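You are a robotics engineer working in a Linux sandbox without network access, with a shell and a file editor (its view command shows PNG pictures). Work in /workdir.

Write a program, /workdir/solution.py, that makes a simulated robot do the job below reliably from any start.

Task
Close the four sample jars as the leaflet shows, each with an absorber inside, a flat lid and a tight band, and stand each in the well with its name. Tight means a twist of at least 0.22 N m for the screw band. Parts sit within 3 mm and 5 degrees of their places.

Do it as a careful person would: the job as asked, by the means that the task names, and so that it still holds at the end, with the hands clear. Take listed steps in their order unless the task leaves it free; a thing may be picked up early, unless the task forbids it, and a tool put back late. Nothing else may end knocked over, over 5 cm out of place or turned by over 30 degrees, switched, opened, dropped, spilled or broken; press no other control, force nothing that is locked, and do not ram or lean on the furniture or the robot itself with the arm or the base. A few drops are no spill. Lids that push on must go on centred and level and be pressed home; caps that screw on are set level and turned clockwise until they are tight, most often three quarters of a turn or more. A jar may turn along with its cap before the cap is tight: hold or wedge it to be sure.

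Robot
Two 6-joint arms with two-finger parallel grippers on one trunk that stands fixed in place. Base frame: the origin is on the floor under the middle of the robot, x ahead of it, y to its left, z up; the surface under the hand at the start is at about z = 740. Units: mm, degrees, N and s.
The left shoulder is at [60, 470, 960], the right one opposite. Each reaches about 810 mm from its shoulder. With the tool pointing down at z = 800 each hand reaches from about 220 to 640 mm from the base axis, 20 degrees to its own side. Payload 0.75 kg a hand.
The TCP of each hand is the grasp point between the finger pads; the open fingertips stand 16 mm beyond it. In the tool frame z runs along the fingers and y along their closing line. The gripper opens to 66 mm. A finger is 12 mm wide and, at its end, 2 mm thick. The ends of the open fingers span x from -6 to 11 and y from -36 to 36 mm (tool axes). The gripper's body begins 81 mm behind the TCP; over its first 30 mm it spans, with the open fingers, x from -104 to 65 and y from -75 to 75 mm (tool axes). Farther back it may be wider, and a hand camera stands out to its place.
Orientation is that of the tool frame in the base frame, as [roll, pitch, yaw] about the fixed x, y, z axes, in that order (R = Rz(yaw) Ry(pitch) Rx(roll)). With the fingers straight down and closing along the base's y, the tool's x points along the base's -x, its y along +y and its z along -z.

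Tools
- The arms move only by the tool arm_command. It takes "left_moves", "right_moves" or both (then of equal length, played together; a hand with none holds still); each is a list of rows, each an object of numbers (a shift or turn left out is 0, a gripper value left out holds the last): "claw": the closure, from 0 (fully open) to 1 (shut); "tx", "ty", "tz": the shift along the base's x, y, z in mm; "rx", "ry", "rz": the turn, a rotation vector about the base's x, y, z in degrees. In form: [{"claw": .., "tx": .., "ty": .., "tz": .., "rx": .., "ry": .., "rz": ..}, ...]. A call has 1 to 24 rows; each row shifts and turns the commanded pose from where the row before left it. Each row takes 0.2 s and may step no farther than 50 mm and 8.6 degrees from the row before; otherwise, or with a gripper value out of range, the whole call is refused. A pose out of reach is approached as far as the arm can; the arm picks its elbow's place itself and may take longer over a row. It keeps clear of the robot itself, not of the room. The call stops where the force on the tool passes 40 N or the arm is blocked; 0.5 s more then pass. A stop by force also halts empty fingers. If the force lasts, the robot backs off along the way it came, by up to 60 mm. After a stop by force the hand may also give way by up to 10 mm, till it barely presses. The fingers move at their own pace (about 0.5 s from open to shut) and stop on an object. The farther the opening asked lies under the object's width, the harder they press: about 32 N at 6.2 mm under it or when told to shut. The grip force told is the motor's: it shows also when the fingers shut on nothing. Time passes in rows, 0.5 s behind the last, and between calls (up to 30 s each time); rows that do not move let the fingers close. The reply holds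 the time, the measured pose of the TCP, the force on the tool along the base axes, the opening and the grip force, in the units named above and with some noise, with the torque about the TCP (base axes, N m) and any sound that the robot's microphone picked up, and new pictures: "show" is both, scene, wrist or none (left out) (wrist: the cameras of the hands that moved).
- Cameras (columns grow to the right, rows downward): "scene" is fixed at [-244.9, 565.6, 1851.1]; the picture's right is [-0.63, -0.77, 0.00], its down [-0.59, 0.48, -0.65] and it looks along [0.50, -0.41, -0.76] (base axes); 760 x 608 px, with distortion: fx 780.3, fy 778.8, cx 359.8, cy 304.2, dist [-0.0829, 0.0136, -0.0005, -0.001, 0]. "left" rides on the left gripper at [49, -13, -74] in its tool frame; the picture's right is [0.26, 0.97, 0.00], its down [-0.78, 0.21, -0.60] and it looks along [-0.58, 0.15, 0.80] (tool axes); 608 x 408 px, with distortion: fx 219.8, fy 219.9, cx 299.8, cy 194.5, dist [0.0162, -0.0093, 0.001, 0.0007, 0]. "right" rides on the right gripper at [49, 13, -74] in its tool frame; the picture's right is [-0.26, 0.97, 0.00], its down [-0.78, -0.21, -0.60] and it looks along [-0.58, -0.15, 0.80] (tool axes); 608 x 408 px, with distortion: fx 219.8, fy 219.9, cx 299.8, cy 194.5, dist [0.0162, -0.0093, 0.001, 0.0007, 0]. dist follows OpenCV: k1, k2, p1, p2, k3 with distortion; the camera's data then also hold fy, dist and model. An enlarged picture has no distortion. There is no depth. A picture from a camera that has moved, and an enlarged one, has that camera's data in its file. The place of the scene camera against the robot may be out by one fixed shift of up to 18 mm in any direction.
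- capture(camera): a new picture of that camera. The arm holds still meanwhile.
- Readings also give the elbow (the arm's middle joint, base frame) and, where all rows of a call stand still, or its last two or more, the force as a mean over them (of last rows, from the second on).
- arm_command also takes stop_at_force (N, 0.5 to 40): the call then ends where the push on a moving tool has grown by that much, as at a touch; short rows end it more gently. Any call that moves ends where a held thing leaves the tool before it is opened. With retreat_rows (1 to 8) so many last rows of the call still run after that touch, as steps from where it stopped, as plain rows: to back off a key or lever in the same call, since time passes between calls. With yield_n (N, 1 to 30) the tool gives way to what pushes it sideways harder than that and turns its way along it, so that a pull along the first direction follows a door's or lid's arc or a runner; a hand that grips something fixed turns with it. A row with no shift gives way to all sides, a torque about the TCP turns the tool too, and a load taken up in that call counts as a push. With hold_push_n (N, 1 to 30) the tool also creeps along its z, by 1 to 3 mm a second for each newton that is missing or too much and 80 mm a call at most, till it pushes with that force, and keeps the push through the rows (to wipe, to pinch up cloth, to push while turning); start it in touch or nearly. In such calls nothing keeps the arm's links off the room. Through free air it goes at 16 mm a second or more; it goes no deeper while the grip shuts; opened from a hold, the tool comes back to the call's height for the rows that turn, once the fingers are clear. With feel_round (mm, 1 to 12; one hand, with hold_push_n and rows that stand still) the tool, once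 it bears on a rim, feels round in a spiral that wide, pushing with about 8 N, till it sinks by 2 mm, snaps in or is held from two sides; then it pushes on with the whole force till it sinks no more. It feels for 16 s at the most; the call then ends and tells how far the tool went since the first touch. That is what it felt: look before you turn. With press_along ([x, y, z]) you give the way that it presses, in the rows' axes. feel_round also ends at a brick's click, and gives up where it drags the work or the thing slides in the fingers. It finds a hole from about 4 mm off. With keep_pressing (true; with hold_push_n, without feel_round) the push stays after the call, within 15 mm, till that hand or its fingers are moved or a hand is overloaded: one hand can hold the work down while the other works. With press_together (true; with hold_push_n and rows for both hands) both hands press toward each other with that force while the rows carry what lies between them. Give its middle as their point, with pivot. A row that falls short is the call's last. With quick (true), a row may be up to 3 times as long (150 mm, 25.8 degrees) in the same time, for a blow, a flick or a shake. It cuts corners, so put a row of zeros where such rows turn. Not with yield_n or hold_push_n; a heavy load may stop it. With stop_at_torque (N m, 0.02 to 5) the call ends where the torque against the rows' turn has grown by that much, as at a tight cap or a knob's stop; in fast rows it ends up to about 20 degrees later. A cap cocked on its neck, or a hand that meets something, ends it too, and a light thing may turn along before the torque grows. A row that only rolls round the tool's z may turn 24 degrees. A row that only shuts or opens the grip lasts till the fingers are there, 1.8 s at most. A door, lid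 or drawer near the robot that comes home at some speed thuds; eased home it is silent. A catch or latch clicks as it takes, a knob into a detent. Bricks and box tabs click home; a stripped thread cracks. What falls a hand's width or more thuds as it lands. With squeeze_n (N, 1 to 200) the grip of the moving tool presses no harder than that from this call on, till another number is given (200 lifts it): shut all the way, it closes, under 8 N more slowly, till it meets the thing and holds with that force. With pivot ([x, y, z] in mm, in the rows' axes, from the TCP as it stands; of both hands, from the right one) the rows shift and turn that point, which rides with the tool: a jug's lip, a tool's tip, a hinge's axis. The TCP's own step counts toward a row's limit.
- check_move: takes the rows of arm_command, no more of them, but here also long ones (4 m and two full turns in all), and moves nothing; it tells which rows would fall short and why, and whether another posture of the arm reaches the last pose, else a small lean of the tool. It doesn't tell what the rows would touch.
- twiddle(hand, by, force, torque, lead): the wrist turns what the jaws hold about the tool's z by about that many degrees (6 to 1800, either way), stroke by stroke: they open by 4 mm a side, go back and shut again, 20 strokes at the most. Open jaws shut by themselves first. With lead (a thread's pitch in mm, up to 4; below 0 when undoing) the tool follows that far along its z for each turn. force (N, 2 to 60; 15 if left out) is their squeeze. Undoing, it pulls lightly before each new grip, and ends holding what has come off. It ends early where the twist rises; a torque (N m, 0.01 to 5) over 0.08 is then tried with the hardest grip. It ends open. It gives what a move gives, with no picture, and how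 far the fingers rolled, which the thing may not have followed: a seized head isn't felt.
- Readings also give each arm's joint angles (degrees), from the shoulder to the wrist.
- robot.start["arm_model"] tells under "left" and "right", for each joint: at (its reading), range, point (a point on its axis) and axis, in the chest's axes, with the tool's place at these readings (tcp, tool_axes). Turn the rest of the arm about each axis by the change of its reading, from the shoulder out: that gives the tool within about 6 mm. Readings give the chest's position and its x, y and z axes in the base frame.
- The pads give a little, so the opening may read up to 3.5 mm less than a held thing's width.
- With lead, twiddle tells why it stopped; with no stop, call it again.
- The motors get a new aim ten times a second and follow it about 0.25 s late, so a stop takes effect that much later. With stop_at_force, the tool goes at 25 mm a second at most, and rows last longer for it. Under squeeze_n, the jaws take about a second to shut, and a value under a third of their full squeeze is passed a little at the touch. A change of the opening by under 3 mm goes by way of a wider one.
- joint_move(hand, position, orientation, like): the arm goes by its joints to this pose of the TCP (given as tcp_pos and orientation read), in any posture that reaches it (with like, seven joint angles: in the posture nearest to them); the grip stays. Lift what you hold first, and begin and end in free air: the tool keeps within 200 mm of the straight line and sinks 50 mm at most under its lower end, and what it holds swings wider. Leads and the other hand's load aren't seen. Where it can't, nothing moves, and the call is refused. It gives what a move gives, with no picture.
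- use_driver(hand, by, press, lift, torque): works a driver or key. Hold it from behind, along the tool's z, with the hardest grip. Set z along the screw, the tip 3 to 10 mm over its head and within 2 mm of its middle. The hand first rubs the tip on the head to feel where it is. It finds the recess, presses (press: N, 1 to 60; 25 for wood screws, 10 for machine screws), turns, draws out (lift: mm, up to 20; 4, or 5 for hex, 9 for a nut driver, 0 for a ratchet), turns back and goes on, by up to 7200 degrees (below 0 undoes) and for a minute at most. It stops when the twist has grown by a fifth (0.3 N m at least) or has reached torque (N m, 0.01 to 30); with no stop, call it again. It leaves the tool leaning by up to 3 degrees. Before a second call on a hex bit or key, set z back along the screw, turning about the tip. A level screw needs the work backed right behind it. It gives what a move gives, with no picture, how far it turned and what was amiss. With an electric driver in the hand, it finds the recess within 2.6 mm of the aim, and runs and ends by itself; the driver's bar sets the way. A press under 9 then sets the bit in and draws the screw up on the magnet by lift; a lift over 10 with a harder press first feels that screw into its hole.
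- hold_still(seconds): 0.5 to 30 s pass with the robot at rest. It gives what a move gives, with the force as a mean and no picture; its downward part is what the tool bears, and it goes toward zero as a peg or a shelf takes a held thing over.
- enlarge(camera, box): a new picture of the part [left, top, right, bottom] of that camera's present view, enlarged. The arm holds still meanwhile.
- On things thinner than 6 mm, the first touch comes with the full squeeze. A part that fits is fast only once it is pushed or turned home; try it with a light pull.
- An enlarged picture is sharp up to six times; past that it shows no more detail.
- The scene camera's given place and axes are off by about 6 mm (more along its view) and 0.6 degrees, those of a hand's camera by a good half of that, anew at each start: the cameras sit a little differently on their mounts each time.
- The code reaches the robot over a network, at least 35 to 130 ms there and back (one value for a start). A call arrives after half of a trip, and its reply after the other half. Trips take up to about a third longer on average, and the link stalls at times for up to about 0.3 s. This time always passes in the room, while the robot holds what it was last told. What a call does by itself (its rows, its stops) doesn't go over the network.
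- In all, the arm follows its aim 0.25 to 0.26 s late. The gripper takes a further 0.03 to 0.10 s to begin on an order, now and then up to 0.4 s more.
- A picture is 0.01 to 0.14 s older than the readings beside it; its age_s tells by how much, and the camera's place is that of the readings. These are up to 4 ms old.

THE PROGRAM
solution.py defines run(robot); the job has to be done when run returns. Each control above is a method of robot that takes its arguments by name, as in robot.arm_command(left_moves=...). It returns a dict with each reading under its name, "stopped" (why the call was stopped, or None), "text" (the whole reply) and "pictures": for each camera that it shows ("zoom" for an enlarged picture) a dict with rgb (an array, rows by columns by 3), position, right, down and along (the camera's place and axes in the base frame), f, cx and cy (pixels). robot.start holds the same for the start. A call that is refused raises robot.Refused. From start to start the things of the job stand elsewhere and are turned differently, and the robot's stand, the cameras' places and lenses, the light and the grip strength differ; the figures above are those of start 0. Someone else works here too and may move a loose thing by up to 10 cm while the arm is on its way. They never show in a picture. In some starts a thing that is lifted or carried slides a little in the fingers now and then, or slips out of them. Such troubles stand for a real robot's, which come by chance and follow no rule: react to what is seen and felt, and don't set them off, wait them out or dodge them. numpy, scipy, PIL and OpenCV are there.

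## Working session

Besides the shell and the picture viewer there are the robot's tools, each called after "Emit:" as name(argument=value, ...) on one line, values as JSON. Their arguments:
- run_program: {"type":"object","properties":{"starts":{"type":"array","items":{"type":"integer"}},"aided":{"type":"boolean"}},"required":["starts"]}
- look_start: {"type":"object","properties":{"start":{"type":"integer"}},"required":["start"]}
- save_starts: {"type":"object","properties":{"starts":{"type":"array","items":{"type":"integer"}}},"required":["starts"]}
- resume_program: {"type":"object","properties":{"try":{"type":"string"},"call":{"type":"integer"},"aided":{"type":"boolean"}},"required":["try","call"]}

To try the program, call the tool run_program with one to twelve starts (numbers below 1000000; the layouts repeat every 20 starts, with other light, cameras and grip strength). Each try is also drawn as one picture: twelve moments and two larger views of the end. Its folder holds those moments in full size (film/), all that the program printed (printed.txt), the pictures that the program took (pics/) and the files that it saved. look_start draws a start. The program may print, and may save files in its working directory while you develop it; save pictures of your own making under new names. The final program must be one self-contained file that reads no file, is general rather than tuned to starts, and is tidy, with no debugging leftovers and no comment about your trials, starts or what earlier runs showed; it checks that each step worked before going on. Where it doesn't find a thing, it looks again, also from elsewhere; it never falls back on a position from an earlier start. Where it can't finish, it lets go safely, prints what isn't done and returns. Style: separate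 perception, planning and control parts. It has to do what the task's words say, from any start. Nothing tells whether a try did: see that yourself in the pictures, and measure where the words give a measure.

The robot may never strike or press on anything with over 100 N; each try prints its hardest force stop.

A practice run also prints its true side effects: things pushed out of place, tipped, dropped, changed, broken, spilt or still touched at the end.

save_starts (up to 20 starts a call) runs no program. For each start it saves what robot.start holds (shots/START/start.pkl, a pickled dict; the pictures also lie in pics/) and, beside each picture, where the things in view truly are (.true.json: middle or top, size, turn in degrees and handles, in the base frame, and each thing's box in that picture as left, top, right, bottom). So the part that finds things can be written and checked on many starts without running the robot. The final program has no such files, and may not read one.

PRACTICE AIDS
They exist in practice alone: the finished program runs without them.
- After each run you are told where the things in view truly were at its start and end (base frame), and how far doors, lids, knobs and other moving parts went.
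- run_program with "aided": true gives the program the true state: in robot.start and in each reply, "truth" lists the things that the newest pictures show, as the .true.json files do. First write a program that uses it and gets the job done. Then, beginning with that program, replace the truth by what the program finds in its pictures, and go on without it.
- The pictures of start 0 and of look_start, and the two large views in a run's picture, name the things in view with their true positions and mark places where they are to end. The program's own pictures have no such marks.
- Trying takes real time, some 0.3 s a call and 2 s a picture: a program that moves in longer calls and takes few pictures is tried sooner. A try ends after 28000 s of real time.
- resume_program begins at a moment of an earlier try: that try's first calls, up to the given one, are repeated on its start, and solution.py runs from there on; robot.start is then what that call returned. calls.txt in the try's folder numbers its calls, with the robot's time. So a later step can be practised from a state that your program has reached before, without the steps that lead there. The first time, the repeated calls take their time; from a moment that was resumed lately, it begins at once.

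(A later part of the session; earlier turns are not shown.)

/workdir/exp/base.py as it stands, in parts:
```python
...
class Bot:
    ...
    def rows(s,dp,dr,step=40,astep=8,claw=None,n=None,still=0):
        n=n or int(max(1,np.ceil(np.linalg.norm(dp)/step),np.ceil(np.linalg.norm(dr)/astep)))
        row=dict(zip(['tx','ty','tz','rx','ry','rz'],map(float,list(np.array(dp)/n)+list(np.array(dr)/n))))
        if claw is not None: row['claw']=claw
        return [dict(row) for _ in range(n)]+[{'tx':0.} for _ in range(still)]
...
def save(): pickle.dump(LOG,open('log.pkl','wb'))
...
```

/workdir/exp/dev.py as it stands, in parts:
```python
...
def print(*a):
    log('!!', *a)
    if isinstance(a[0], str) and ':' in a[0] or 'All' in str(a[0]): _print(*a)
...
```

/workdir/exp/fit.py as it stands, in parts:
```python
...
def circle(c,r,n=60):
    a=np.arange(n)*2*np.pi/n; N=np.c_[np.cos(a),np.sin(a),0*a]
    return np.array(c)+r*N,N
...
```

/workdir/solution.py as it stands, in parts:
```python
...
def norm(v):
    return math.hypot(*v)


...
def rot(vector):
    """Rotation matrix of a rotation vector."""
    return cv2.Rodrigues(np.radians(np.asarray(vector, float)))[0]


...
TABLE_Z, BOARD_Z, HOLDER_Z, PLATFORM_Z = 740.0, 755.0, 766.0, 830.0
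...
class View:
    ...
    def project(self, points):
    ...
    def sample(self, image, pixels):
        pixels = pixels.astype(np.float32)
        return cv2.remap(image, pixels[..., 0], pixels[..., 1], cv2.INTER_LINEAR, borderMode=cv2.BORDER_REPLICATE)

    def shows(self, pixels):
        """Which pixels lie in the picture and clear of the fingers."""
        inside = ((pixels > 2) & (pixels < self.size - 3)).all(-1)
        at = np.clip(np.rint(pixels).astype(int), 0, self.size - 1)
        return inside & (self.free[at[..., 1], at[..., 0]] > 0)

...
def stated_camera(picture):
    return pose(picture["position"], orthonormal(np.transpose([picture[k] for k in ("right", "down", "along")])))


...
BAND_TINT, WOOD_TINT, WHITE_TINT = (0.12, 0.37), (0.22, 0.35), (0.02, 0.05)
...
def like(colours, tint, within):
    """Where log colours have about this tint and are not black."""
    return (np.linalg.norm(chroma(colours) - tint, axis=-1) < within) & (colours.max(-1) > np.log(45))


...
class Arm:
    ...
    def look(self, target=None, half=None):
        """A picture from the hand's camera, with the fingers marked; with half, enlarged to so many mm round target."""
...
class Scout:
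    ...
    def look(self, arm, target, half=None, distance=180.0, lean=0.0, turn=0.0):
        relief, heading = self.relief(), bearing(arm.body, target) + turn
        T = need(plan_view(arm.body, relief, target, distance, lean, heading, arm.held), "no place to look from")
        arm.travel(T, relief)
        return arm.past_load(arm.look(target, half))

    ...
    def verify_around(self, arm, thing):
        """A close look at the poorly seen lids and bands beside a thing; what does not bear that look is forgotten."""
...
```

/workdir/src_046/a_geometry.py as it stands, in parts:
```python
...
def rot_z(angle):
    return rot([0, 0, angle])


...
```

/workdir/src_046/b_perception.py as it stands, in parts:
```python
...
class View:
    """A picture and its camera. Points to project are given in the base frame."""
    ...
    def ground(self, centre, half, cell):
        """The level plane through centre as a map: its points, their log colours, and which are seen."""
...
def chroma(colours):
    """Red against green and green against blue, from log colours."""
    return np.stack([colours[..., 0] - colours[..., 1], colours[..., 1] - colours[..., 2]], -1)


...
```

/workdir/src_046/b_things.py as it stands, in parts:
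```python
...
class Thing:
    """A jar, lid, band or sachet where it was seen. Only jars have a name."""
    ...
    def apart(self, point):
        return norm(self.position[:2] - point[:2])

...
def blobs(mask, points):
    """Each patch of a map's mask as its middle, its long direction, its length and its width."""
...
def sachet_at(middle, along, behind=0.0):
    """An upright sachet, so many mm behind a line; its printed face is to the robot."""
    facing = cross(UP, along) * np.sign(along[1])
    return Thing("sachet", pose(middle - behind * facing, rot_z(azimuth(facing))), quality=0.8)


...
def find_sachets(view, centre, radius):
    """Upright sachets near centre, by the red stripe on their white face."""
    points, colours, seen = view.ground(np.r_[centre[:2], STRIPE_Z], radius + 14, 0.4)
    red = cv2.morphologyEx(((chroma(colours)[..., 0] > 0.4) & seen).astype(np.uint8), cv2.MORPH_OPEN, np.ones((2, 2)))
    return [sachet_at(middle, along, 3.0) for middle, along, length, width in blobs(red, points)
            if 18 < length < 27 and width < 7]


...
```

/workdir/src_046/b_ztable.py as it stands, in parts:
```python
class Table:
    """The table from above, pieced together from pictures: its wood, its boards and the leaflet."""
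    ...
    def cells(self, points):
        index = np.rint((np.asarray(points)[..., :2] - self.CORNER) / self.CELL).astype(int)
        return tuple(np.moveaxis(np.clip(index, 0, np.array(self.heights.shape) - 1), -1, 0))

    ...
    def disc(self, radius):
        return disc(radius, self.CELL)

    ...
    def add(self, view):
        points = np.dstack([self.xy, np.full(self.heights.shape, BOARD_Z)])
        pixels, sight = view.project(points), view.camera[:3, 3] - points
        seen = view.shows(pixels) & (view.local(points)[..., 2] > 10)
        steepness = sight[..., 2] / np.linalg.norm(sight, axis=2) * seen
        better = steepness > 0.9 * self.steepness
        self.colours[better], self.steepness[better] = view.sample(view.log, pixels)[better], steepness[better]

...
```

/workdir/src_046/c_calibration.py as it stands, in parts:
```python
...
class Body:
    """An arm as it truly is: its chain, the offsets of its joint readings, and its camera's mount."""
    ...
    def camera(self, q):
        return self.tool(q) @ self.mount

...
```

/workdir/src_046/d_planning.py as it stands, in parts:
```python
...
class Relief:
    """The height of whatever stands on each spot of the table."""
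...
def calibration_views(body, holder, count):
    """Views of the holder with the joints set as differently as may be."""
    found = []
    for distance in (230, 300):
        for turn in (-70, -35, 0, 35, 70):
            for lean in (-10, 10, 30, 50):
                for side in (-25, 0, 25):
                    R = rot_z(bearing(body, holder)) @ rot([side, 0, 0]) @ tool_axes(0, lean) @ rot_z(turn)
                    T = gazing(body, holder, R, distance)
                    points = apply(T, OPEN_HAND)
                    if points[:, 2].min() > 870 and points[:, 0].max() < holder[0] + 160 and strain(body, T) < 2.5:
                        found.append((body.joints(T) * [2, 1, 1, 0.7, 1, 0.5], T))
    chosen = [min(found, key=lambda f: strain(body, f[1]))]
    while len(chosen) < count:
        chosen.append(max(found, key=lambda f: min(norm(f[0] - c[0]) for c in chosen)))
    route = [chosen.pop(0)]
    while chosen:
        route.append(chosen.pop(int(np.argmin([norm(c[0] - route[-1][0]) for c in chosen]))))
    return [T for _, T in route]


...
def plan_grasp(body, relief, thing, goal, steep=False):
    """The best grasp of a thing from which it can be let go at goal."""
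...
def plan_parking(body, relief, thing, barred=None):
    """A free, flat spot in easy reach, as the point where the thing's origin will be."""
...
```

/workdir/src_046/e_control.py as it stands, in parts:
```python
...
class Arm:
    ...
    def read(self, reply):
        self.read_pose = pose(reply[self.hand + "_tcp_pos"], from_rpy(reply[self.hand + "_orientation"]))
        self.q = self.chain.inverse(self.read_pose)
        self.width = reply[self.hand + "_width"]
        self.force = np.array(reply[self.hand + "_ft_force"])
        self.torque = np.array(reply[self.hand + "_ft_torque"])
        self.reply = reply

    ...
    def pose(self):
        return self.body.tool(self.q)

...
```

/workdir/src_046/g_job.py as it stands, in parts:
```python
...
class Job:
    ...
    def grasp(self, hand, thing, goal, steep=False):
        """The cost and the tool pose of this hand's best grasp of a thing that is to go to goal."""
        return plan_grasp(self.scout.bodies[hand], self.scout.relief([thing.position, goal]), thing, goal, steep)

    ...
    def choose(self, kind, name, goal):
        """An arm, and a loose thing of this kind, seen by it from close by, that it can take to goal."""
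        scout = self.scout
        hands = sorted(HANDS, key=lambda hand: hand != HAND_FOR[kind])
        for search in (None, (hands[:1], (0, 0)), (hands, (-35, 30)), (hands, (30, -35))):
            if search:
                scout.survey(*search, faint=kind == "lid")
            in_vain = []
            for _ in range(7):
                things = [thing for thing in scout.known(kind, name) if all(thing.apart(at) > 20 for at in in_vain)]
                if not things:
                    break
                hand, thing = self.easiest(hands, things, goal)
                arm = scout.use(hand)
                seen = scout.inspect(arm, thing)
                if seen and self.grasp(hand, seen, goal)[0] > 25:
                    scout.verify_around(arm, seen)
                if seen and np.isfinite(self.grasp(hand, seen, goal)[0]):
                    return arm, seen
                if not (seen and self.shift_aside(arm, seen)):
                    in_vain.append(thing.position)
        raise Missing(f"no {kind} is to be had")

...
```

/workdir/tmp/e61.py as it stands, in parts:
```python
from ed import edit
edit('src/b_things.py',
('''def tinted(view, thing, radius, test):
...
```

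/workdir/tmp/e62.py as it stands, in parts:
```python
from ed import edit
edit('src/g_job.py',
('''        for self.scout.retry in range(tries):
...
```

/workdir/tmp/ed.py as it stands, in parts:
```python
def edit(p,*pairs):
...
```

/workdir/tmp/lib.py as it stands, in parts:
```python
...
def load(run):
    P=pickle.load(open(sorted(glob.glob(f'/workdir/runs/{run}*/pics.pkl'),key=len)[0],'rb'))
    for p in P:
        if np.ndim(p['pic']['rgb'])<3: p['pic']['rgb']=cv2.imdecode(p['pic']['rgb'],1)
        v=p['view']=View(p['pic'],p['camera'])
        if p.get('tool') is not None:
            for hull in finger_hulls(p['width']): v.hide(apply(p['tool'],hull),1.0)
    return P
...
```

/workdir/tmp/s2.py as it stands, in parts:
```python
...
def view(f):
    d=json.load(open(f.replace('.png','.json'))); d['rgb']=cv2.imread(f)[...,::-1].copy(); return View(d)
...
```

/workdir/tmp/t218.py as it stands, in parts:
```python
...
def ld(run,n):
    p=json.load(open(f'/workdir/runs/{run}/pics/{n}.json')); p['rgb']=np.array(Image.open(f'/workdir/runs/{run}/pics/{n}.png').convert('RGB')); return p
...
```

View /workdir/tmp/m206.png

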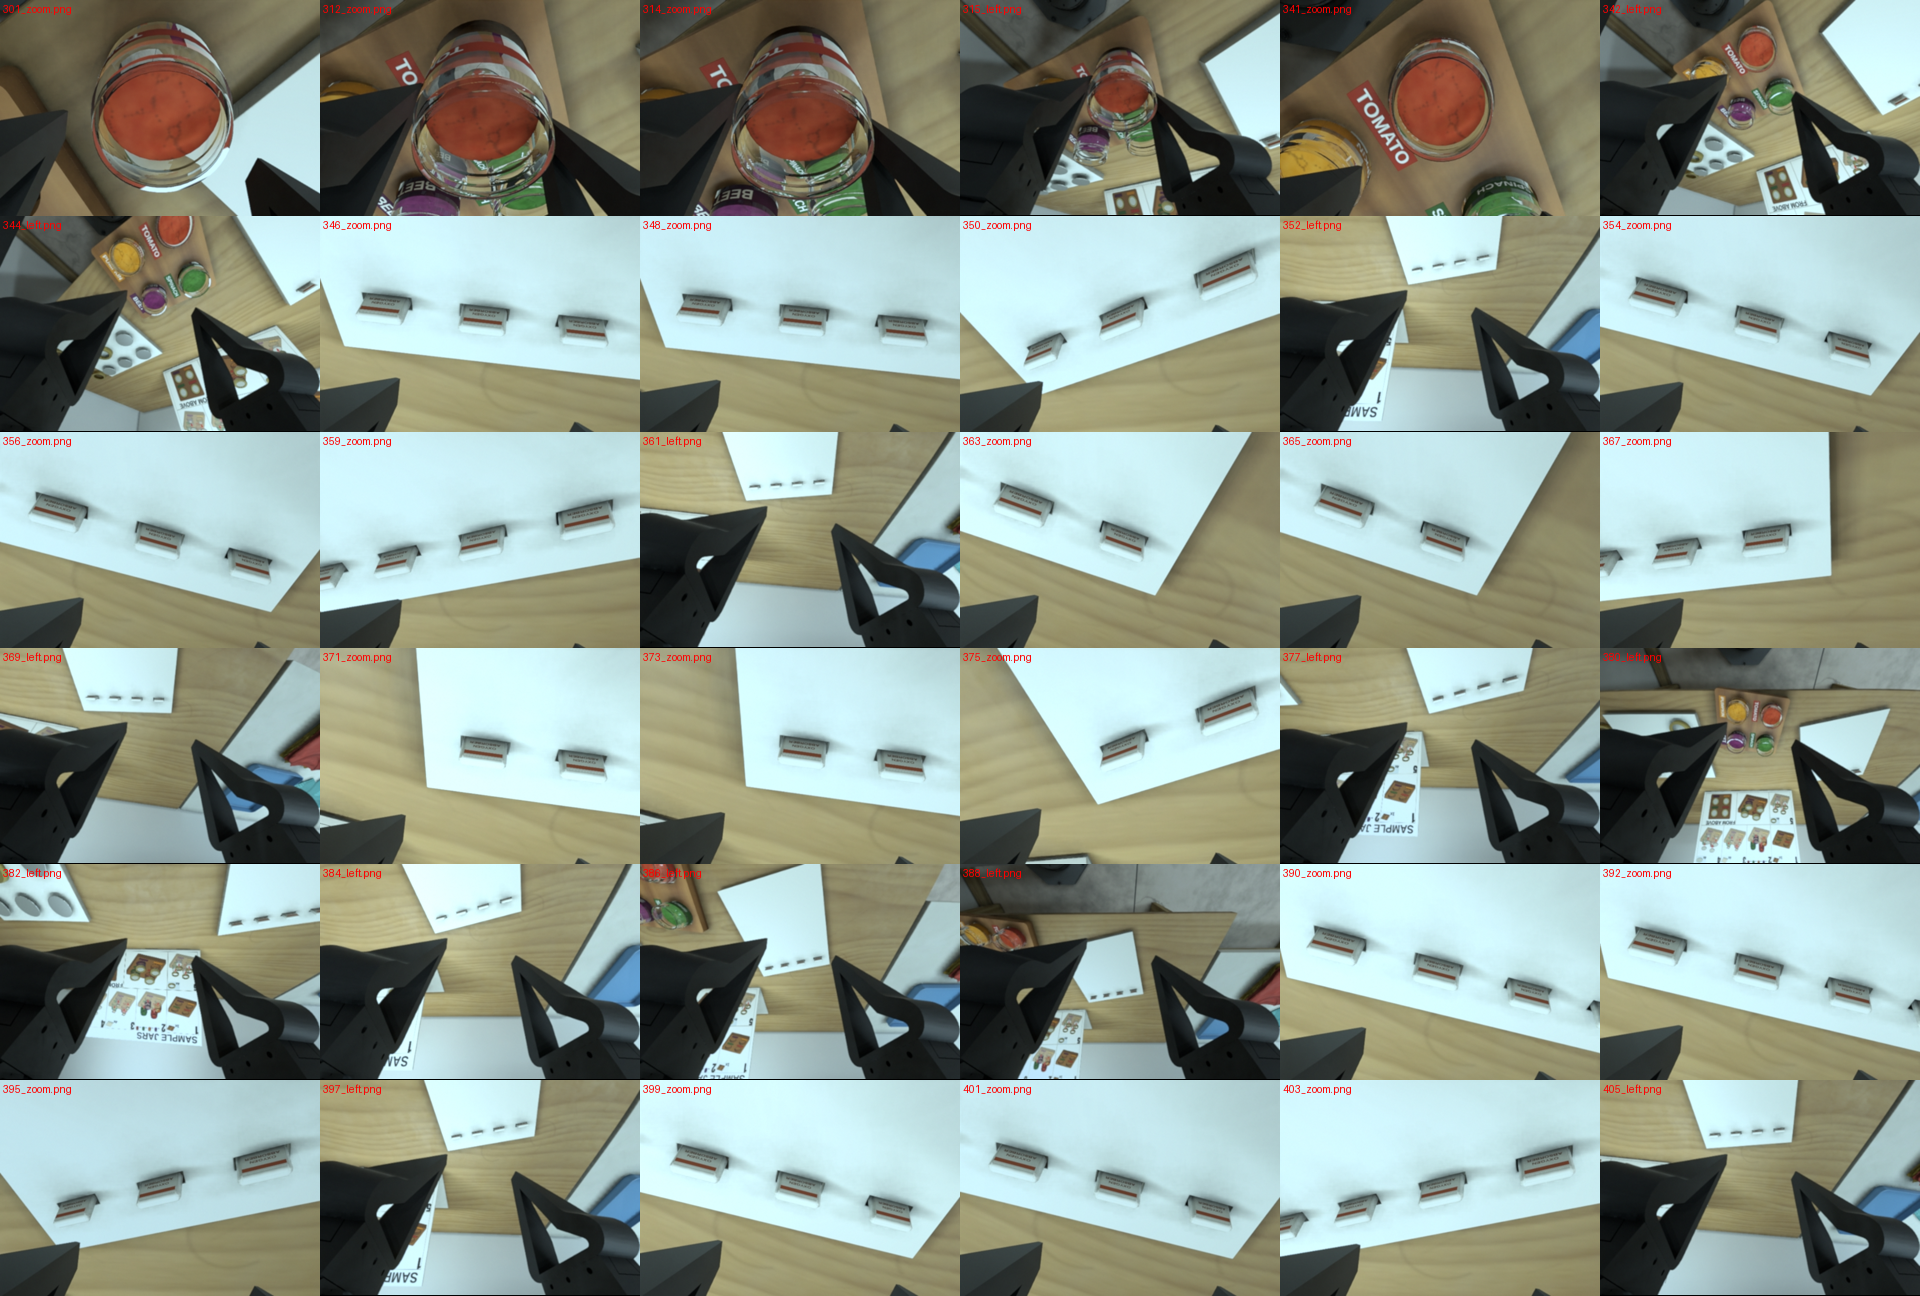

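View /workdir/tmp/m219.png

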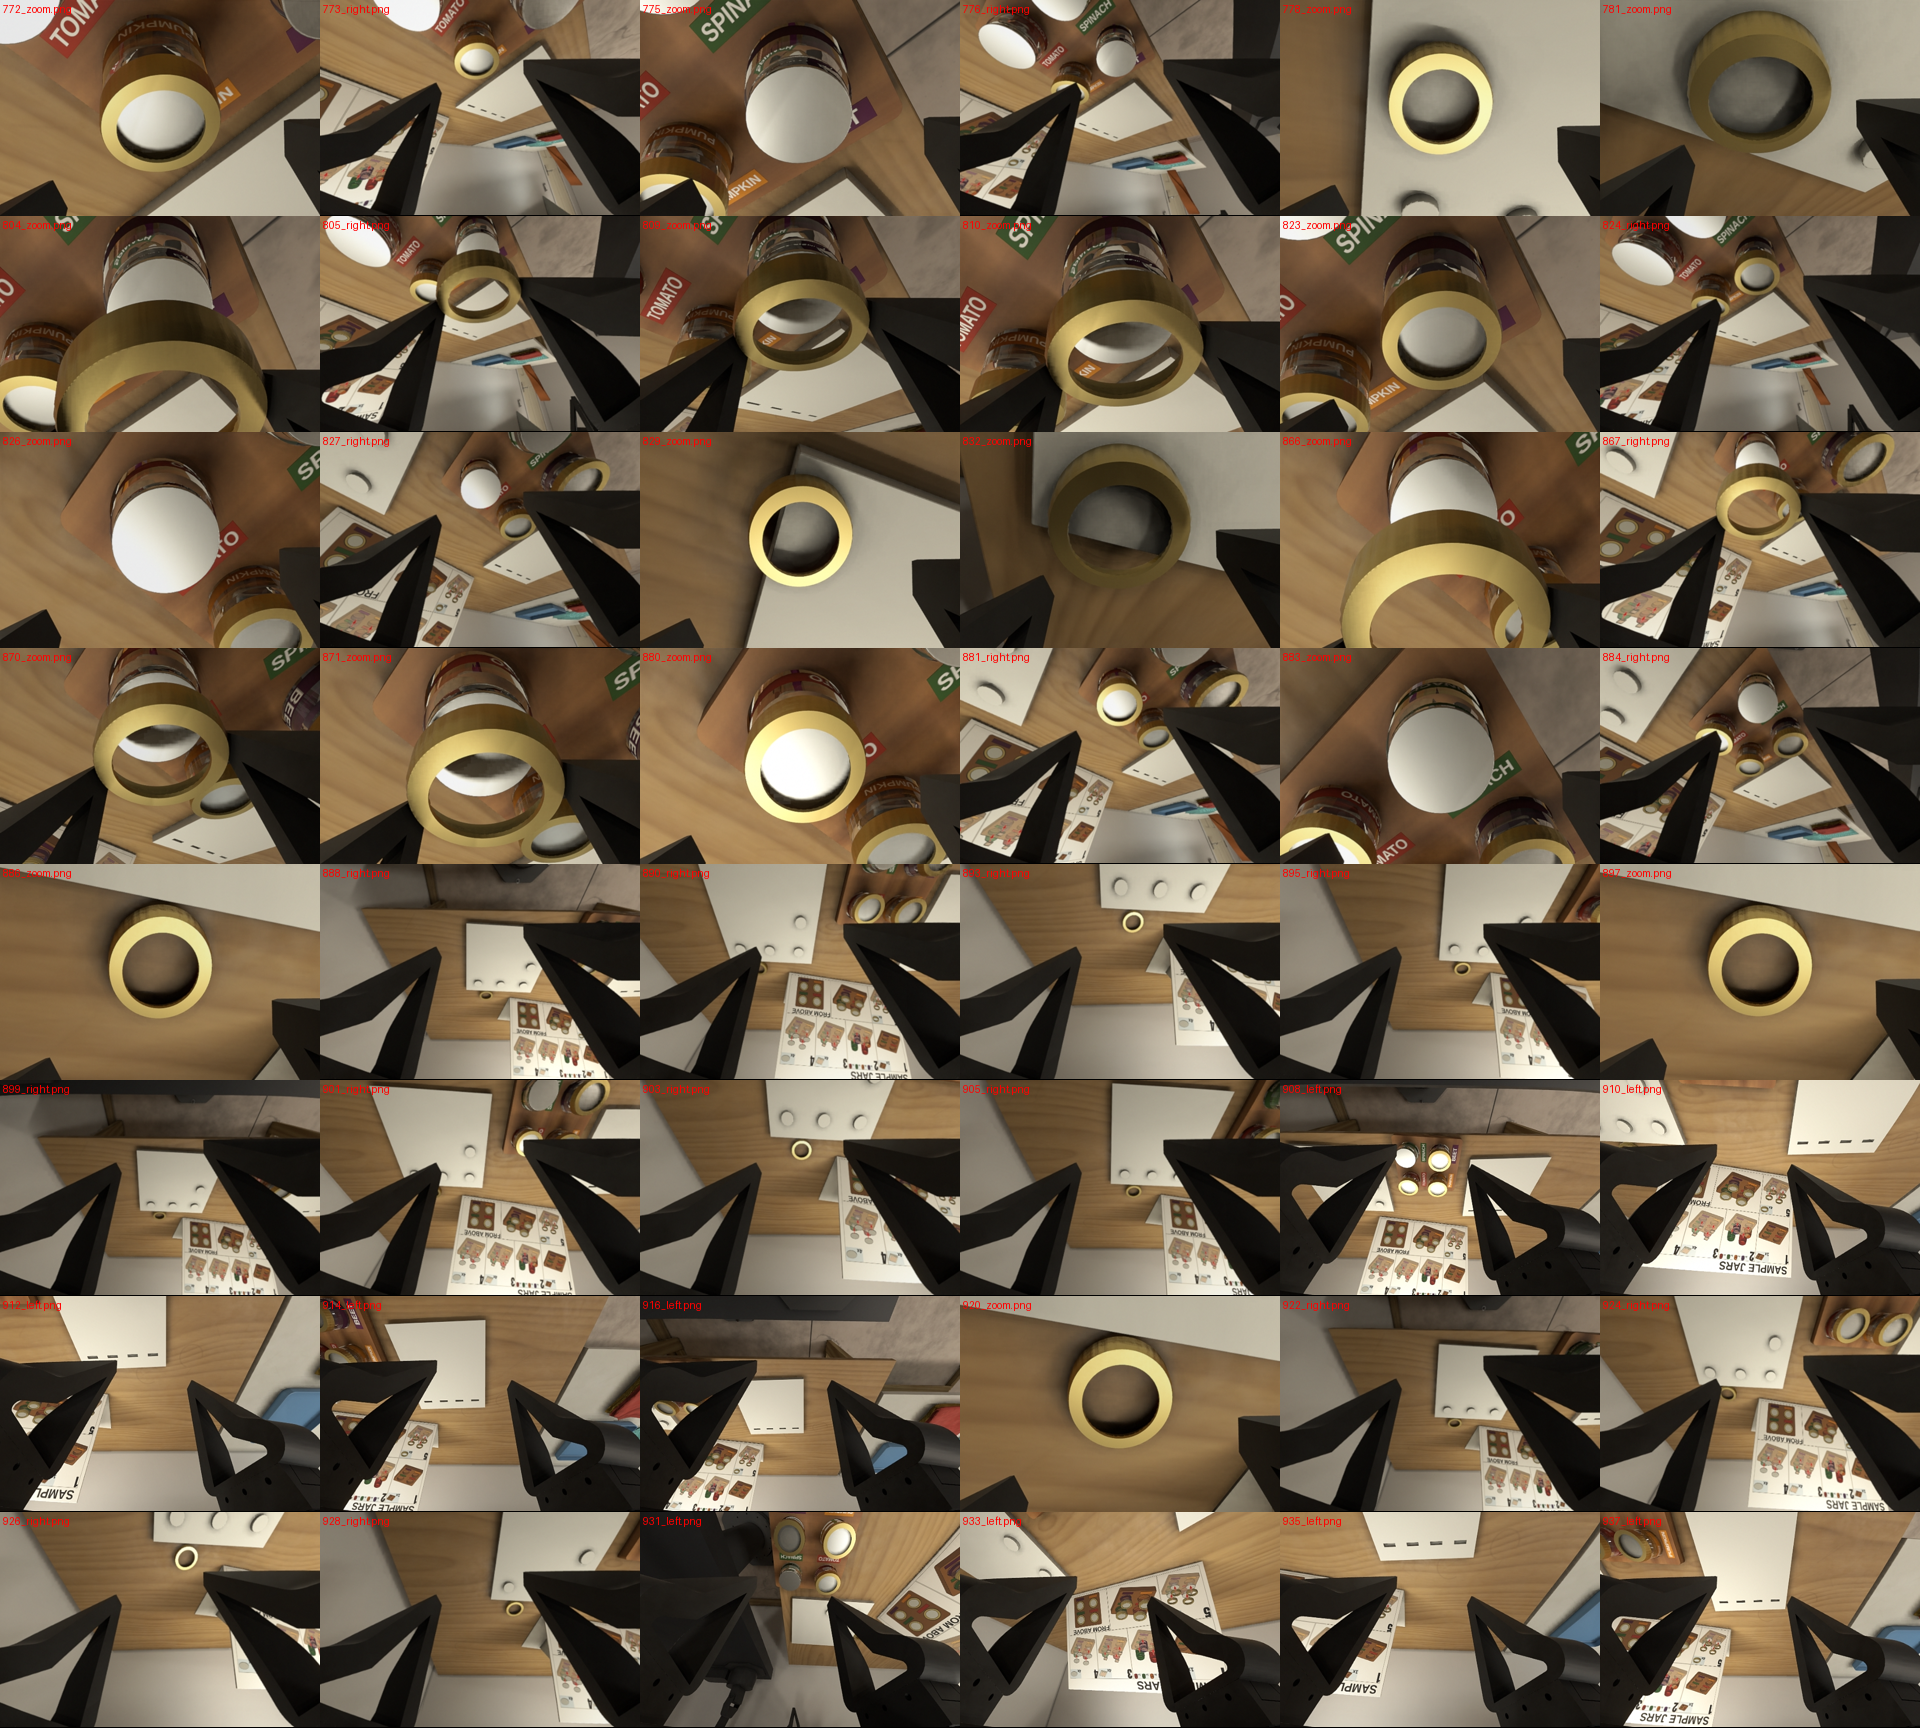

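```bash
cd /workdir/tmp && python - <<'E'
from ed import edit
edit('src/b_things.py',
 ('''    red = cv2.morphologyEx(((chroma(colours)[..., 0] > 0.4) & seen).astype(np.uint8), cv2.MORPH_OPEN, np.ones((2, 2)))
    return [sachet_at(middle, along, 3.0) for middle, along, length, width in blobs(red, points)
            if 18 < length < 27 and width < 7]
''','''    found = []
    for least in (0.4, 0.3, 0.22, 0.15):  # blur and a camera's colour cast dull the red
        red = ((chroma(colours)[..., 0] > least) & seen).astype(np.uint8)
        for middle, along, length, width in blobs(cv2.morphologyEx(red, cv2.MORPH_OPEN, np.ones((2, 2))), points):
            if 18 < length < 27 and width < 7 and all(sachet.apart(middle) > 15 for sachet in found):
                found.append(sachet_at(middle, along, 3.0))
    return found
'''))
E
cat > t206.py <<'E'
from t218 import *
for n in "346_zoom 350_zoom 354_zoom 359_zoom 363_zoom 371_zoom 375_zoom".split():
    v=View(ld('046_start206',n)); c=v.camera[:3,3]; d=v.camera[:3,2]; at=c+d*(768-c[2])/d[2]
    pts,col,seen=v.ground(at,44,0.4)
    print(n,'peak %.2f white %.2f'%(np.percentile(chroma(col)[...,0][seen],99.8),np.median(chroma(col)[...,0][seen])),[np.round(s.position[:2]).tolist() for s in find_sachets(v,at,45)])
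E
python t206.py; cat ../src/b_ztable.py; sed -n '1,175p' ../src/d_planning.py
```

```text
346_zoom peak 0.05 white 0.03 []
350_zoom peak 0.04 white 0.03 []
354_zoom peak 0.05 white 0.03 []
359_zoom peak 0.04 white 0.03 []
363_zoom peak 0.05 white 0.04 []
371_zoom peak 0.04 white 0.02 []
375_zoom peak 0.04 white 0.02 []


class Table:
    """The table from above, pieced together from pictures: its wood, its boards and the leaflet."""

    CELL, CORNER = 2.0, np.array([100.0, -700.0])

    def __init__(self):
        self.xy = self.CORNER + self.CELL * np.moveaxis(np.indices((420, 740)), 0, -1)
        self.colours = np.zeros(self.xy.shape[:2] + (3,), np.float32)
        self.steepness = np.zeros(self.xy.shape[:2])
        self.wood = self.boards = np.zeros(self.xy.shape[:2], bool)
        self.heights = np.where(self.xy[..., 0] < 205, PLATFORM_Z, TABLE_Z).astype(np.float32)

    def cells(self, points):
        index = np.rint((np.asarray(points)[..., :2] - self.CORNER) / self.CELL).astype(int)
        return tuple(np.moveaxis(np.clip(index, 0, np.array(self.heights.shape) - 1), -1, 0))

    def hull(self, points):
        """The cells under the convex hull of some points."""
        mask = np.zeros(self.heights.shape, np.uint8)
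        return cv2.fillConvexPoly(mask, cv2.convexHull(np.stack(self.cells(points)[::-1], -1).astype(np.int32)), 1) > 0

    def disc(self, radius):
        return disc(radius, self.CELL)

    def near_edge(self, point):
        """Whether a thing at this point could lean on a board's edge."""
        return 0 < self.boards[np.linalg.norm(self.xy - point[:2], axis=2) < 42].mean() < 1

    def add(self, view):
        points = np.dstack([self.xy, np.full(self.heights.shape, BOARD_Z)])
        pixels, sight = view.project(points), view.camera[:3, 3] - points
        seen = view.shows(pixels) & (view.local(points)[..., 2] > 10)
        steepness = sight[..., 2] / np.linalg.norm(sight, axis=2) * seen
        better = steepness > 0.9 * self.steepness
        self.colours[better], self.steepness[better] = view.sample(view.log, pixels)[better], steepness[better]

    def read(self, holder):
        """Tell wood, boards and leaflet apart. The leaflet leans back behind the holder's first place."""
        seen, tint, light = self.steepness > 0.5, chroma(self.colours), self.colours.mean(2)
        warmth, middle = tint.sum(2), seen & (np.abs(self.xy - (480, 50)) < (200, 640)).all(2)
        wood_warmth = np.percentile(warmth[middle], 65)
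        self.wood = seen & (np.abs(warmth - wood_warmth) < 0.25) & like(self.colours, WOOD_TINT, 0.3)
        white = seen & (warmth < wood_warmth - 0.28) & like(self.colours, WHITE_TINT, 0.3)
        white &= light > np.median(light[middle & self.wood]) - 0.3
        count, patches = cv2.connectedComponents(cv2.morphologyEx(white.astype(np.uint8), cv2.MORPH_OPEN, self.disc(9)))
        self.boards = np.zeros_like(white)
        for patch in (self.xy[patches == label] for label in range(1, count)):
            x, y = patch.mean(0) - holder[:2, 3]
            box = cv2.minAreaRect(patch.astype(np.float32))
            if len(patch) * self.CELL ** 2 > 20000 and max(box[1]) < 380 and -190 < x < 130 and abs(y) < 480:
                self.boards |= self.hull(cv2.boxPoints(box))
        beside = cv2.dilate(self.boards.astype(np.uint8), self.disc(12)) > 0
        ahead, aside = np.moveaxis(self.xy - holder[:2, 3], -1, 0)
        paper = white & ~beside & (ahead > 105) & (np.abs(aside) < 330)
        paper = cv2.morphologyEx(paper.astype(np.uint8), cv2.MORPH_OPEN, self.disc(4))
        behind = np.maximum.accumulate(cv2.dilate(paper, self.disc(14)), 0).cumsum(0) * self.CELL
        self.heights = np.maximum.reduce([np.where(self.xy[..., 0] < 205, PLATFORM_Z, TABLE_Z), self.boards * BOARD_Z,
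                                          np.minimum(TABLE_Z + 1.8 * behind, 1010)]).astype(np.float32)


# ======================================================================== planning

GAZE = (300.0, 100.0)  # the middle of what a hand's camera sees clear of the fingers
GAZE_PAST = (300.0, 58.0)  # the same, clear of a held lid or band as well
OPEN = 66.0
TRANSIT_Z = 838.0  # above everything that stands on the table, bar the leaflet

# How each kind is held: the opening before, the squeeze, the height on the thing that meets which depth of
# the tool and within how much, the openings that show a good hold, and the leans against its axis to choose from.
Grip = namedtuple("Grip", "opening squeeze height depth tall widths leans")
GRIPS = {"jar": Grip(OPEN, 200, 2.7, 9.0, 2.0, (48.5, 58.5), range(-32, 25, 8)),
         "sachet": Grip(40.0, 10, 1.0, 11.0, 1.2, (20.0, 29.0), range(20, 36, 5)),
         "lid": Grip(OPEN, 10, -1.0, 13.3, 0.6, (47.0, 54.0), range(-38, 41, 6)),
         "band": Grip(OPEN, 25, -4.0, 12.0, 1.0, (55.0, 60.5), range(-38, 41, 6))}
STEEP_LEANS = range(-48, 49, 8)  # for a jar that is only to be set down within easier reach
# A sachet is let go on a slant, so that it falls flat; this is its pose about the point that is aimed.
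SLANT = pose(R=rot([0, 35, 0])) @ pose([0, 0, 8])


def hand_points(opening):
    """Points on the outside of the fingers and of the gripper's body, in the tool frame."""
    sections = [(16, -4, 10.5, 2.5), (8, -5.5, 12, 6), (-5, -9.5, 14, 11), (-20, -14, 17, 18), (-40, -20, 23, 45)]
    fingers = [[x, side * (opening / 2 + y), z] for z, front, back, thickness in sections
               for x in np.linspace(front, back, 3) for y in np.linspace(0, thickness, 3) for side in (-1, 1)]
    return np.array(fingers + [[x, y, -81] for x in np.linspace(-104, 65, 7) for y in np.linspace(-75, 75, 7)])


OPEN_HAND = hand_points(OPEN)


def well(holder, name):
    return apply(holder, [*WELLS[name], 0])


def holder_corners(holder, margin=0.0):
    return apply(holder, [[x * (HOLDER_SIZE[0] / 2 + margin), y * (HOLDER_SIZE[1] / 2 + margin), 0]
                          for x in (-1, 1) for y in (-1, 1)])


class Relief:
    """The height of whatever stands on each spot of the table."""

    def __init__(self, table, holder, things):
        self.table, self.heights = table, table.heights.copy()
        solids = [(thing.hull(), thing.top) for thing in things]
        for corners, top in solids + ([] if holder is None else [(holder_corners(holder), HOLDER_Z)]):
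            under = table.hull(corners)
            self.heights[under] = np.maximum(self.heights[under], top)
        self.close, self.wide = (cv2.dilate(self.heights, table.disc(margin)) for margin in (2.1, 8.1))

    def room(self, points, heights=None):
        """How far the lowest of these points is above what lies under or beside it."""
        return (points[:, 2] - (self.wide if heights is None else heights)[self.table.cells(points)]).min()

    def crowding(self, points):
        """A cost for coming near things; infinite for running into them."""
        room = self.room(points, self.close)
        return np.inf if room < -2 else max(0, 2 - room) + min(max(0, -self.room(points)), 10) / 6


def strain(body, T):
    """How awkward the arm's posture is at T; infinite where it should not go."""
    if not 240 < body.chain.span(T) < 596:
        return np.inf
    q = body.joints(T)
    room = np.minimum(q - body.chain.limits[:, 0], body.chain.limits[:, 1] - q)
    if q[4] < 17 or room.min() < 6 or abs(q[3]) > 100:
        return np.inf
    return (max(0, 55 - q[2]) / 15) ** 2 + (max(0, 40 - q[4]) / 20) ** 2 + (q[3] / 90) ** 2 + (q[5] / 150) ** 2


def cheapest(options):
    """The first of least cost among (cost, choice) pairs."""
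    return min(options, key=lambda option: option[0], default=(np.inf, None))


def bearing(body, point):
    return azimuth(point - body.chain.shoulder)


def drawn_in(body, T, span=592.0):
    """T, moved toward the shoulder if its wrist would be farther from it than span."""
    wrist = apply(T, body.chain.wrist_in_tool) - body.chain.shoulder
    excess = norm(wrist[:2]) - math.sqrt(max(span ** 2 - wrist[2] ** 2, 300.0 ** 2))
    return shifted(T, -max(excess, 0) * np.r_[unit(wrist[:2]), 0])


def plan_route(body, relief, start, goal, solid):
    """Poses over start and goal, and any between, that take the tool's solid points clear of all."""
    def raised(T, floor):
        lift = floor - apply(T, solid)[:, 2].min()
        return drawn_in(body, shifted(T, lift * UP)) if lift > 0 else T

    def shortfall(route):
        joints = [body.joints(T) for T in route]
        points = np.vstack([apply(body.tool(a + f * (b - a)), solid) for a, b in zip(joints, joints[1:])
                            for f in np.linspace(0.1, 0.9, 7)])
        return max(0, TRANSIT_Z - 6 - points[:, 2].min(), 8 - relief.room(points))

    options = []
    for floor in TRANSIT_Z + np.array([0, 20, 45]):
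        first, last = raised(start, floor), raised(goal, floor)
        hub = raised(drawn_in(body, body.tool((body.joints(first) + body.joints(last)) / 2), 460.0), floor + 20)
        for route in ([first, last], [first, hub, last]):
            options.append((shortfall(route), route))
            if options[-1][0] == 0:
                return route
    return cheapest(options)[1]


def gazing(body, target, R, distance, pixel=GAZE):
    """The tool pose with axes R whose camera sees target at that pixel and distance."""
    ray = unit(np.r_[(pixel - body.lens.centre) / body.lens.focal, 1])
    return pose(target - R @ apply(body.mount, ray * distance), R)


def plan_view(body, relief, target, distance, lean, heading, held=None):
    """A tool pose for a clear look at target, as near this lean and heading as the arm likes."""
    options, solid = [], np.vstack([OPEN_HAND] + ([held.hull()] if held else []))
    for turn in range(-90, 91, 30):
        for more in range(-24, 61 - min(int(lean), 20), 8):
            T = gazing(body, target, tool_axes(heading + turn, lean + more), distance, GAZE_PAST if held else GAZE)
            sight = target + np.outer([45, 60, 75, 90], unit(apply(T, body.mount[:3, 3]) - target))
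            if relief.room(apply(T, solid)) > 10:
                cost = (more / 10) ** 2 + (turn / 70) ** 2 + 4 * (relief.room(sight) < 0)
                options.append((cost + strain(body, T), T))
    return cheapest(options)


def calibration_views(body, holder, count):
    """Views of the holder with the joints set as differently as may be."""
    found = []
    for distance in (230, 300):
        for turn in (-70, -35, 0, 35, 70):
            for lean in (-10, 10, 30, 50):
                for side in (-25, 0, 25):
                    R = rot_z(bearing(body, holder)) @ rot([side, 0, 0]) @ tool_axes(0, lean) @ rot_z(turn)
                    T = gazing(body, holder, R, distance)
                    points = apply(T, OPEN_HAND)
                    if points[:, 2].min() > 870 and points[:, 0].max() < holder[0] + 160 and strain(body, T) < 2.5:
                        found.append((body.joints(T) * [2, 1, 1, 0.7, 1, 0.5], T))
    chosen = [min(found, key=lambda f: strain(body, f[1]))]
    while len(chosen) < count:
        chosen.append(max(found, key=lambda f: min(norm(f[0] - c[0]) for c in chosen)))
    route = [chosen.pop(0)]
    while chosen:
        route.append(chosen.pop(int(np.argmin([norm(c[0] - route[-1][0]) for c in chosen]))))
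    return [T for _, T in route]


def grasp_pose(thing, heading, lean):
    grip, R = GRIPS[thing.kind], thing.pose[:3, :3] @ tool_axes(heading, lean)
    return pose(apply(thing.pose, [0, 0, grip.height]) - R @ [PAD_X, 0, grip.depth], R)


def hover_height(thing):
    """How far a grasp must be drawn back for the fingertips to be well clear of the thing."""
    return 18.0 + thing.above - GRIPS[thing.kind].height


def carried_frame(held):
    """The frame, in the tool's, that is to be level over the goal when a held thing is let go."""
    return held.pose @ inv(SLANT) if held.kind == "sachet" else held.pose


def levelled(T, held, goal):
    """The tool pose near T that has the held thing level at goal."""
    frame = carried_frame(held)
    R = rot_between((T @ frame)[:3, 2], UP) @ T[:3, :3]
    return pose(goal - R @ frame[:3, 3], R)


def plan_release(body, relief, held, goal):
```

```bash
cd /workdir/tmp && sed -n '175,235p' ../src/d_planning.py; cat > t206.py <<'E'
from t218 import *
for n in "346_zoom 350_zoom 354_zoom 359_zoom 363_zoom 371_zoom 375_zoom".split():
    v=View(ld('046_start206',n)); c=v.camera[:3,3]; d=v.camera[:3,:3]@np.r_[(v.size/2-v.centre)/v.focal,1]; at=c+d*(768-c[2])/d[2]
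    pts,col,seen=v.ground(at,44,0.4)
    print(n,np.round(at),'peak %.2f white %.2f'%(np.percentile(chroma(col)[...,0][seen],99.8),np.median(chroma(col)[...,0][seen])),[np.round(s.position[:2]).tolist() for s in find_sachets(v,at,30)],
      [[(round(l),round(w,1)) for m,a,l,w in blobs((chroma(col)[...,0]>t)&seen,pts)][:2] for t in (0.4,0.3,0.22,0.15)])
E
python t206.py & 
cat > t219.py <<'E'
from t218 import *
import os
f=sorted(glob.glob('/workdir/shots/*/start.pkl')+glob.glob('/workdir/shots/19/start.pkl'))[-1]
st=pickle.load(open(f,'rb')); body=Body(st,'right')
T=Table()
fs=sorted(glob.glob('/workdir/runs/046_start219/pics/*t.png'),key=lambda f:int(os.path.basename(f).split('_')[0]))
ns=[os.path.basename(f)[:-4] for f in fs][16:25]; print(ns)
for n in ns:
    v=View(ld('046_start219',n)); v.free[cv2.dilate(cv2.morphologyEx((v.rgb.max(2)<62).astype(np.uint8),cv2.MORPH_OPEN,np.ones((7,7))),np.ones((9,9)))>0]=0; T.add(v)
H=pose([479,77,766.],rot_z(178)); T.read(H)
im=np.hstack([np.clip(np.exp(T.colours)-10,0,255),np.dstack([np.clip((T.heights-735)*4,0,255)]*3)]).astype(np.uint8)
c=T.cells([615,-247]); cv2.circle(im,(int(c[1])+740,int(c[0])),15,(255,0,0),1); Image.fromarray(im).save('tab219.png')
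b=Thing('band',pose([615,-247,753.7]),quality=1); R=Relief(T,H,[])
print(plan_grasp(body,R,b,np.array([400,29,825.]),False)[0], plan_parking(body,R,b,None))
E
python t219.py; wait
```

```text
def plan_release(body, relief, held, goal):
    """The best tool pose in which to let a held thing go at goal."""
    hand, options = hand_points(GRIPS[held.kind].opening), []
    for spin in range(0, 360, 15):
        T = pose(goal, rot_z(spin)) @ inv(carried_frame(held))
        cost = strain(body, T) if body.chain.span(shifted(T, 25 * UP)) < 596 else np.inf
        if np.isfinite(cost):
            options.append((cost + relief.crowding(apply(T, hand)), T))
    return cheapest(options)


def can_leave(body, T, back):
    """Whether the hand can draw back from T and rise on to where it travels."""
    return np.isfinite(strain(body, shifted(T, back)) + strain(body, drawn_in(body, shifted(T, back + 50 * UP), 570.0)))


def plan_grasp(body, relief, thing, goal, steep=False):
    """The best grasp of a thing from which it can be let go at goal."""
    grip, hand, best = GRIPS[thing.kind], hand_points(GRIPS[thing.kind].opening), (np.inf, None)
    back, sideways = hover_height(thing) * thing.axis, 0.3 if thing.tilt > 14 else 0.05
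    for lean in sorted(STEEP_LEANS if steep and thing.kind == "jar" else grip.leans, key=abs):
        later = 0 if thing.kind == "sachet" else (lean / 30) ** 2 + max(0, -8 - lean) / 12
        if later < best[0]:
            later += plan_release(body, relief, thing.at(inv(grasp_pose(thing, 180, lean)) @ thing.pose), goal)[0]
        for heading in ([180] if thing.kind == "sachet" else range(0, 360, 15)) if later < best[0] else []:
            T = grasp_pose(thing, heading, lean)
            points = apply(T, hand)
            cost = later + relief.crowding(np.vstack([points, points + back / 2, points + back]))
            cost += (T[2, 1] / sideways) ** 2
            if cost < best[0] and cost + strain(body, T) < best[0] and can_leave(body, T, back):
                best = cost + strain(body, T), T
    return best


def upright_over(body, point, spin):
    """The tool pose at point with the fingers straight down, turned by spin from the arm's own heading."""
    return pose(point, tool_axes(bearing(body, point) + spin))


def plan_nudge(body, thing, seat):
    """How to stand the open fingers round a lid or band that lies off its seat, and the way that it should go.

    Gives the upright tool pose, with the closing line along that way; None if the thing lies too far off:
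    a lid then hangs in the jar's mouth, a band round its neck."""
    downhill = 30 if thing.kind == "lid" else -30  # a lid must go toward its low side, a band toward its high side
    way = unit((seat - thing.position + downhill * thing.axis) * [1, 1, 0])
    reach = np.r_[(thing.hull() - seat) @ way, -LID_PROFILE[0][0], LID_PROFILE[0][0]]
    if np.ptp(reach) > OPEN - 3 or thing.tilt > 20 or (thing.kind == "lid" and thing.apart(seat) > 4.5):
        return None, way
    tips = thing.position[2] - thing.radius * np.sin(np.radians(thing.tilt)) - 7.0
    centre = np.r_[(seat + way * (reach.min() + reach.max()) / 2)[:2], min(tips, seat[2] - 7.0) + TIP_Z]
    return upright_over(body, centre, (azimuth(way) - bearing(body, centre)) % 180 - 90), way


def corridor(table, holder, place, margin):
    """The cells that the holder sweeps on its way to place."""
    return table.hull(np.vstack([holder_corners(holder, margin), holder_corners(place, margin)]))


def in_the_way(table, holder, place, things):
    """The things that the holder would meet, or that would be hard to grasp beside it afterwards."""
346_zoom [586. 372. 768.] peak 0.37 white -0.15 [[587.0, 373.0]] [[(19, np.float64(0.6))], [(20, np.float64(1.1))], [(20, np.float64(1.4))], [(2, np.float64(1.2)), (20, np.float64(1.7))]]
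350_zoom [582. 370. 768.] peak 0.27 white -0.16 [[583.0, 370.0]] [[], [(18, np.float64(0.6))], [(19, np.float64(1.0))], [(19, np.float64(1.2))]]
354_zoom [568. 428. 768.] peak 0.37 white -0.15 [[573.0, 428.0]] [[(19, np.float64(0.6))], [(19, np.float64(1.1))], [(20, np.float64(1.4))], [(20, np.float64(1.7))]]
359_zoom [564. 424. 768.] peak 0.33 white -0.15 [[570.0, 424.0]] [[(4, np.float64(0.4)), (6, np.float64(0.4))], [(19, np.float64(0.9))], [(19, np.float64(1.3))], [(19, np.float64(1.5)), (2, np.float64(1.1))]]
363_zoom [556. 479. 768.] peak 0.38 white -0.15 [[560.0, 483.0]] [[(19, np.float64(0.6))], [(2, np.float64(1.1)), (20, np.float64(1.1))], [(2, np.float64(1.4)), (20, np.float64(1.4))], [(2, np.float64(1.6)), (20, np.float64(1.7))]]
371_zoom [600. 318. 768.] peak 0.36 white -0.11 [[601.0, 320.0]] [[(19, np.float64(0.6))], [(20, np.float64(1.1))], [(20, np.float64(1.4))], [(20, np.float64(1.7))]]
375_zoom [596. 316. 768.] peak 0.28 white -0.14 [[597.0, 316.0]] [[], [(19, np.float64(0.8))], [(19, np.float64(1.1))], [(19, np.float64(1.4))]]
['055_left', '058_left', '060_left', '063_left', '066_right', '069_right', '071_right', '073_right', '077_left']
0.2907773093098522 (0.7070860981960116, array([ 500., -300.,  769.]))
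```

View /workdir/tmp/tab219.png

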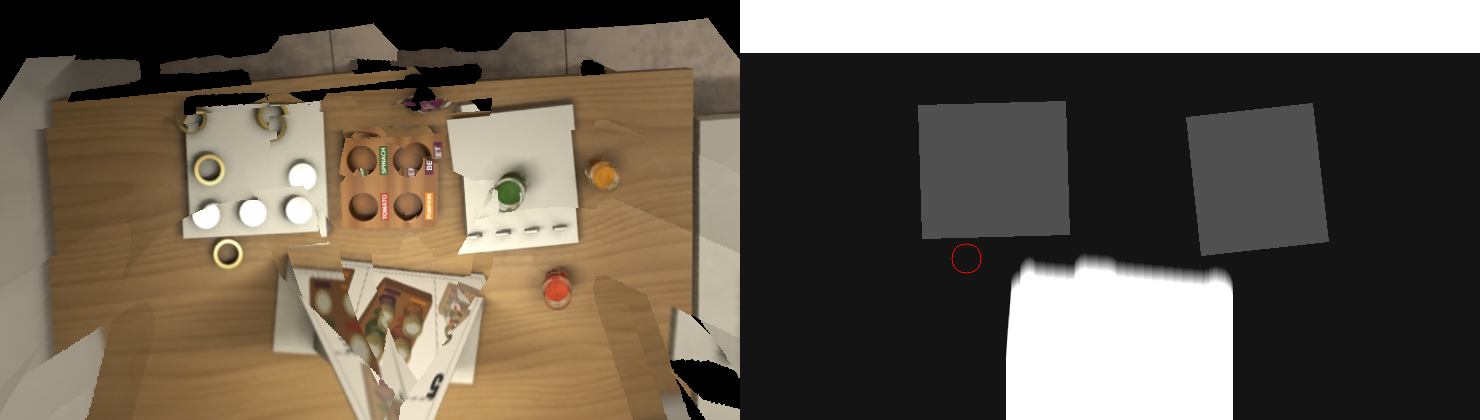

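```bash
cd /workdir/tmp && python - <<'E'
from ed import edit
edit('src/b_ztable.py',
 ('''        behind = np.maximum.accumulate(cv2.dilate(paper, self.disc(14)), 0).cumsum(0) * self.CELL
''','''        _, patches, stats, _ = cv2.connectedComponentsWithStats(cv2.dilate(paper, self.disc(14)))
        large = stats[:, cv2.CC_STAT_AREA] * self.CELL ** 2 > 7000  # a glint on a jar or band is white too
        behind = np.maximum.accumulate(large[patches] & (patches > 0), 0).cumsum(0) * self.CELL
'''),
 ('''    def read(self, holder):''','''    def correct(self, view, thing):
        """Take from the map what it has standing round a thing where a picture of that thing shows bare wood."""
        points = np.dstack([self.xy, np.full(self.heights.shape, TABLE_Z)])
        pixels, apart = view.project(points), np.linalg.norm(self.xy - thing.position[:2], axis=2)
        wood = view.shows(pixels) & like(view.sample(view.log, pixels), WOOD_TINT, 0.2)
        bare = cv2.morphologyEx((wood | (apart < thing.radius + 5)).astype(np.uint8), cv2.MORPH_OPEN, self.disc(10))
        if thing.position[2] - thing.below < TABLE_Z + 6:
            self.heights[(bare > 0) & (apart < 110) & (self.xy[..., 0] >= 205)] = TABLE_Z

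    def read(self, holder):'''))
edit('src/g_job.py',
 ('''                    scout.verify_around(arm, seen)
''','''                    scout.verify_around(arm, seen)
                if seen and search and kind != "sachet" and not np.isfinite(self.grasp(hand, seen, goal)[0]):
                    scout.table.correct(scout.look(arm, seen.position, distance=260.0), seen)
'''))
E
cat > t219b.py <<'E'
from t218 import *
import os
st=pickle.load(open(sorted(glob.glob('/workdir/shots/*/start.pkl'))[-1],'rb')); body=Body(st,'right')
old={}; 
for f in sorted(glob.glob('/workdir/src_046/[ab]_*.py')): exec(open(f).read(),old)
def V(n,c=(0,0,0)):
    p=ld('046_start219',n); v=View(p,stated_camera(p)@pose(R=rot(np.array(c,float)))); v.free[cv2.dilate(cv2.morphologyEx((v.rgb.max(2)<62).astype(np.uint8),cv2.MORPH_OPEN,np.ones((7,7))),np.ones((9,9)))>0]=0; return v
H=pose([479,77,766.],rot_z(178)); b=Thing('band',pose([615,-247,753.7]),quality=1); rows=[]
ns='053_left 055_left 058_left 060_left 063_left 066_right 069_right 071_right 073_right'.split()
ns=[n for n in ns if os.path.exists(f'/workdir/runs/046_start219/pics/{n}.png')]
for c in ((0,0,0),(1.5,0,0),(-1.5,0,0),(0,1.5,0),(0,-1.5,0)):
    row=[]
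    for cls in (old['Table'],Table):
        T=cls()
        for n in ns: T.add(V(n,c))
        T.read(H); row.append(np.clip((T.heights-735)*4,0,255)[100:,100:640]); print(c,round(plan_grasp(body,Relief(T,H,[]),b,np.array([400,29,825.]))[0],2),end=' ')
    print(); rows.append(np.hstack(row))
T.heights[(T.xy[...,0]>560)&(np.abs(T.xy[...,1]+247)<60)&(T.xy[...,0]<660)]=755
print('blocked',plan_grasp(body,Relief(T,H,[]),b,np.array([400,29,825.]))[0]); T.correct(V('893_right'),b); print('corrected',plan_grasp(body,Relief(T,H,[]),b,np.array([400,29,825.]))[0])
Image.fromarray(np.vstack(rows).astype(np.uint8)).resize((648,960)).save('tab219.png')
E
timeout 40 python t219b.py; cd .. && ./mk.sh && awk 'length>120' solution.py | wc -l && python -c "import solution; print('ok')"
```

```text
(0, 0, 0) 0.29 (0, 0, 0) 0.29 
(1.5, 0, 0) 0.29 (1.5, 0, 0) 0.29 
(-1.5, 0, 0) 0.29 (-1.5, 0, 0) 0.29 
(0, 1.5, 0) 0.29 (0, 1.5, 0) 0.29 
(0, -1.5, 0) 0.29 (0, -1.5, 0) 0.29 
blocked inf
corrected 0.2907773093098522
0
ok
```

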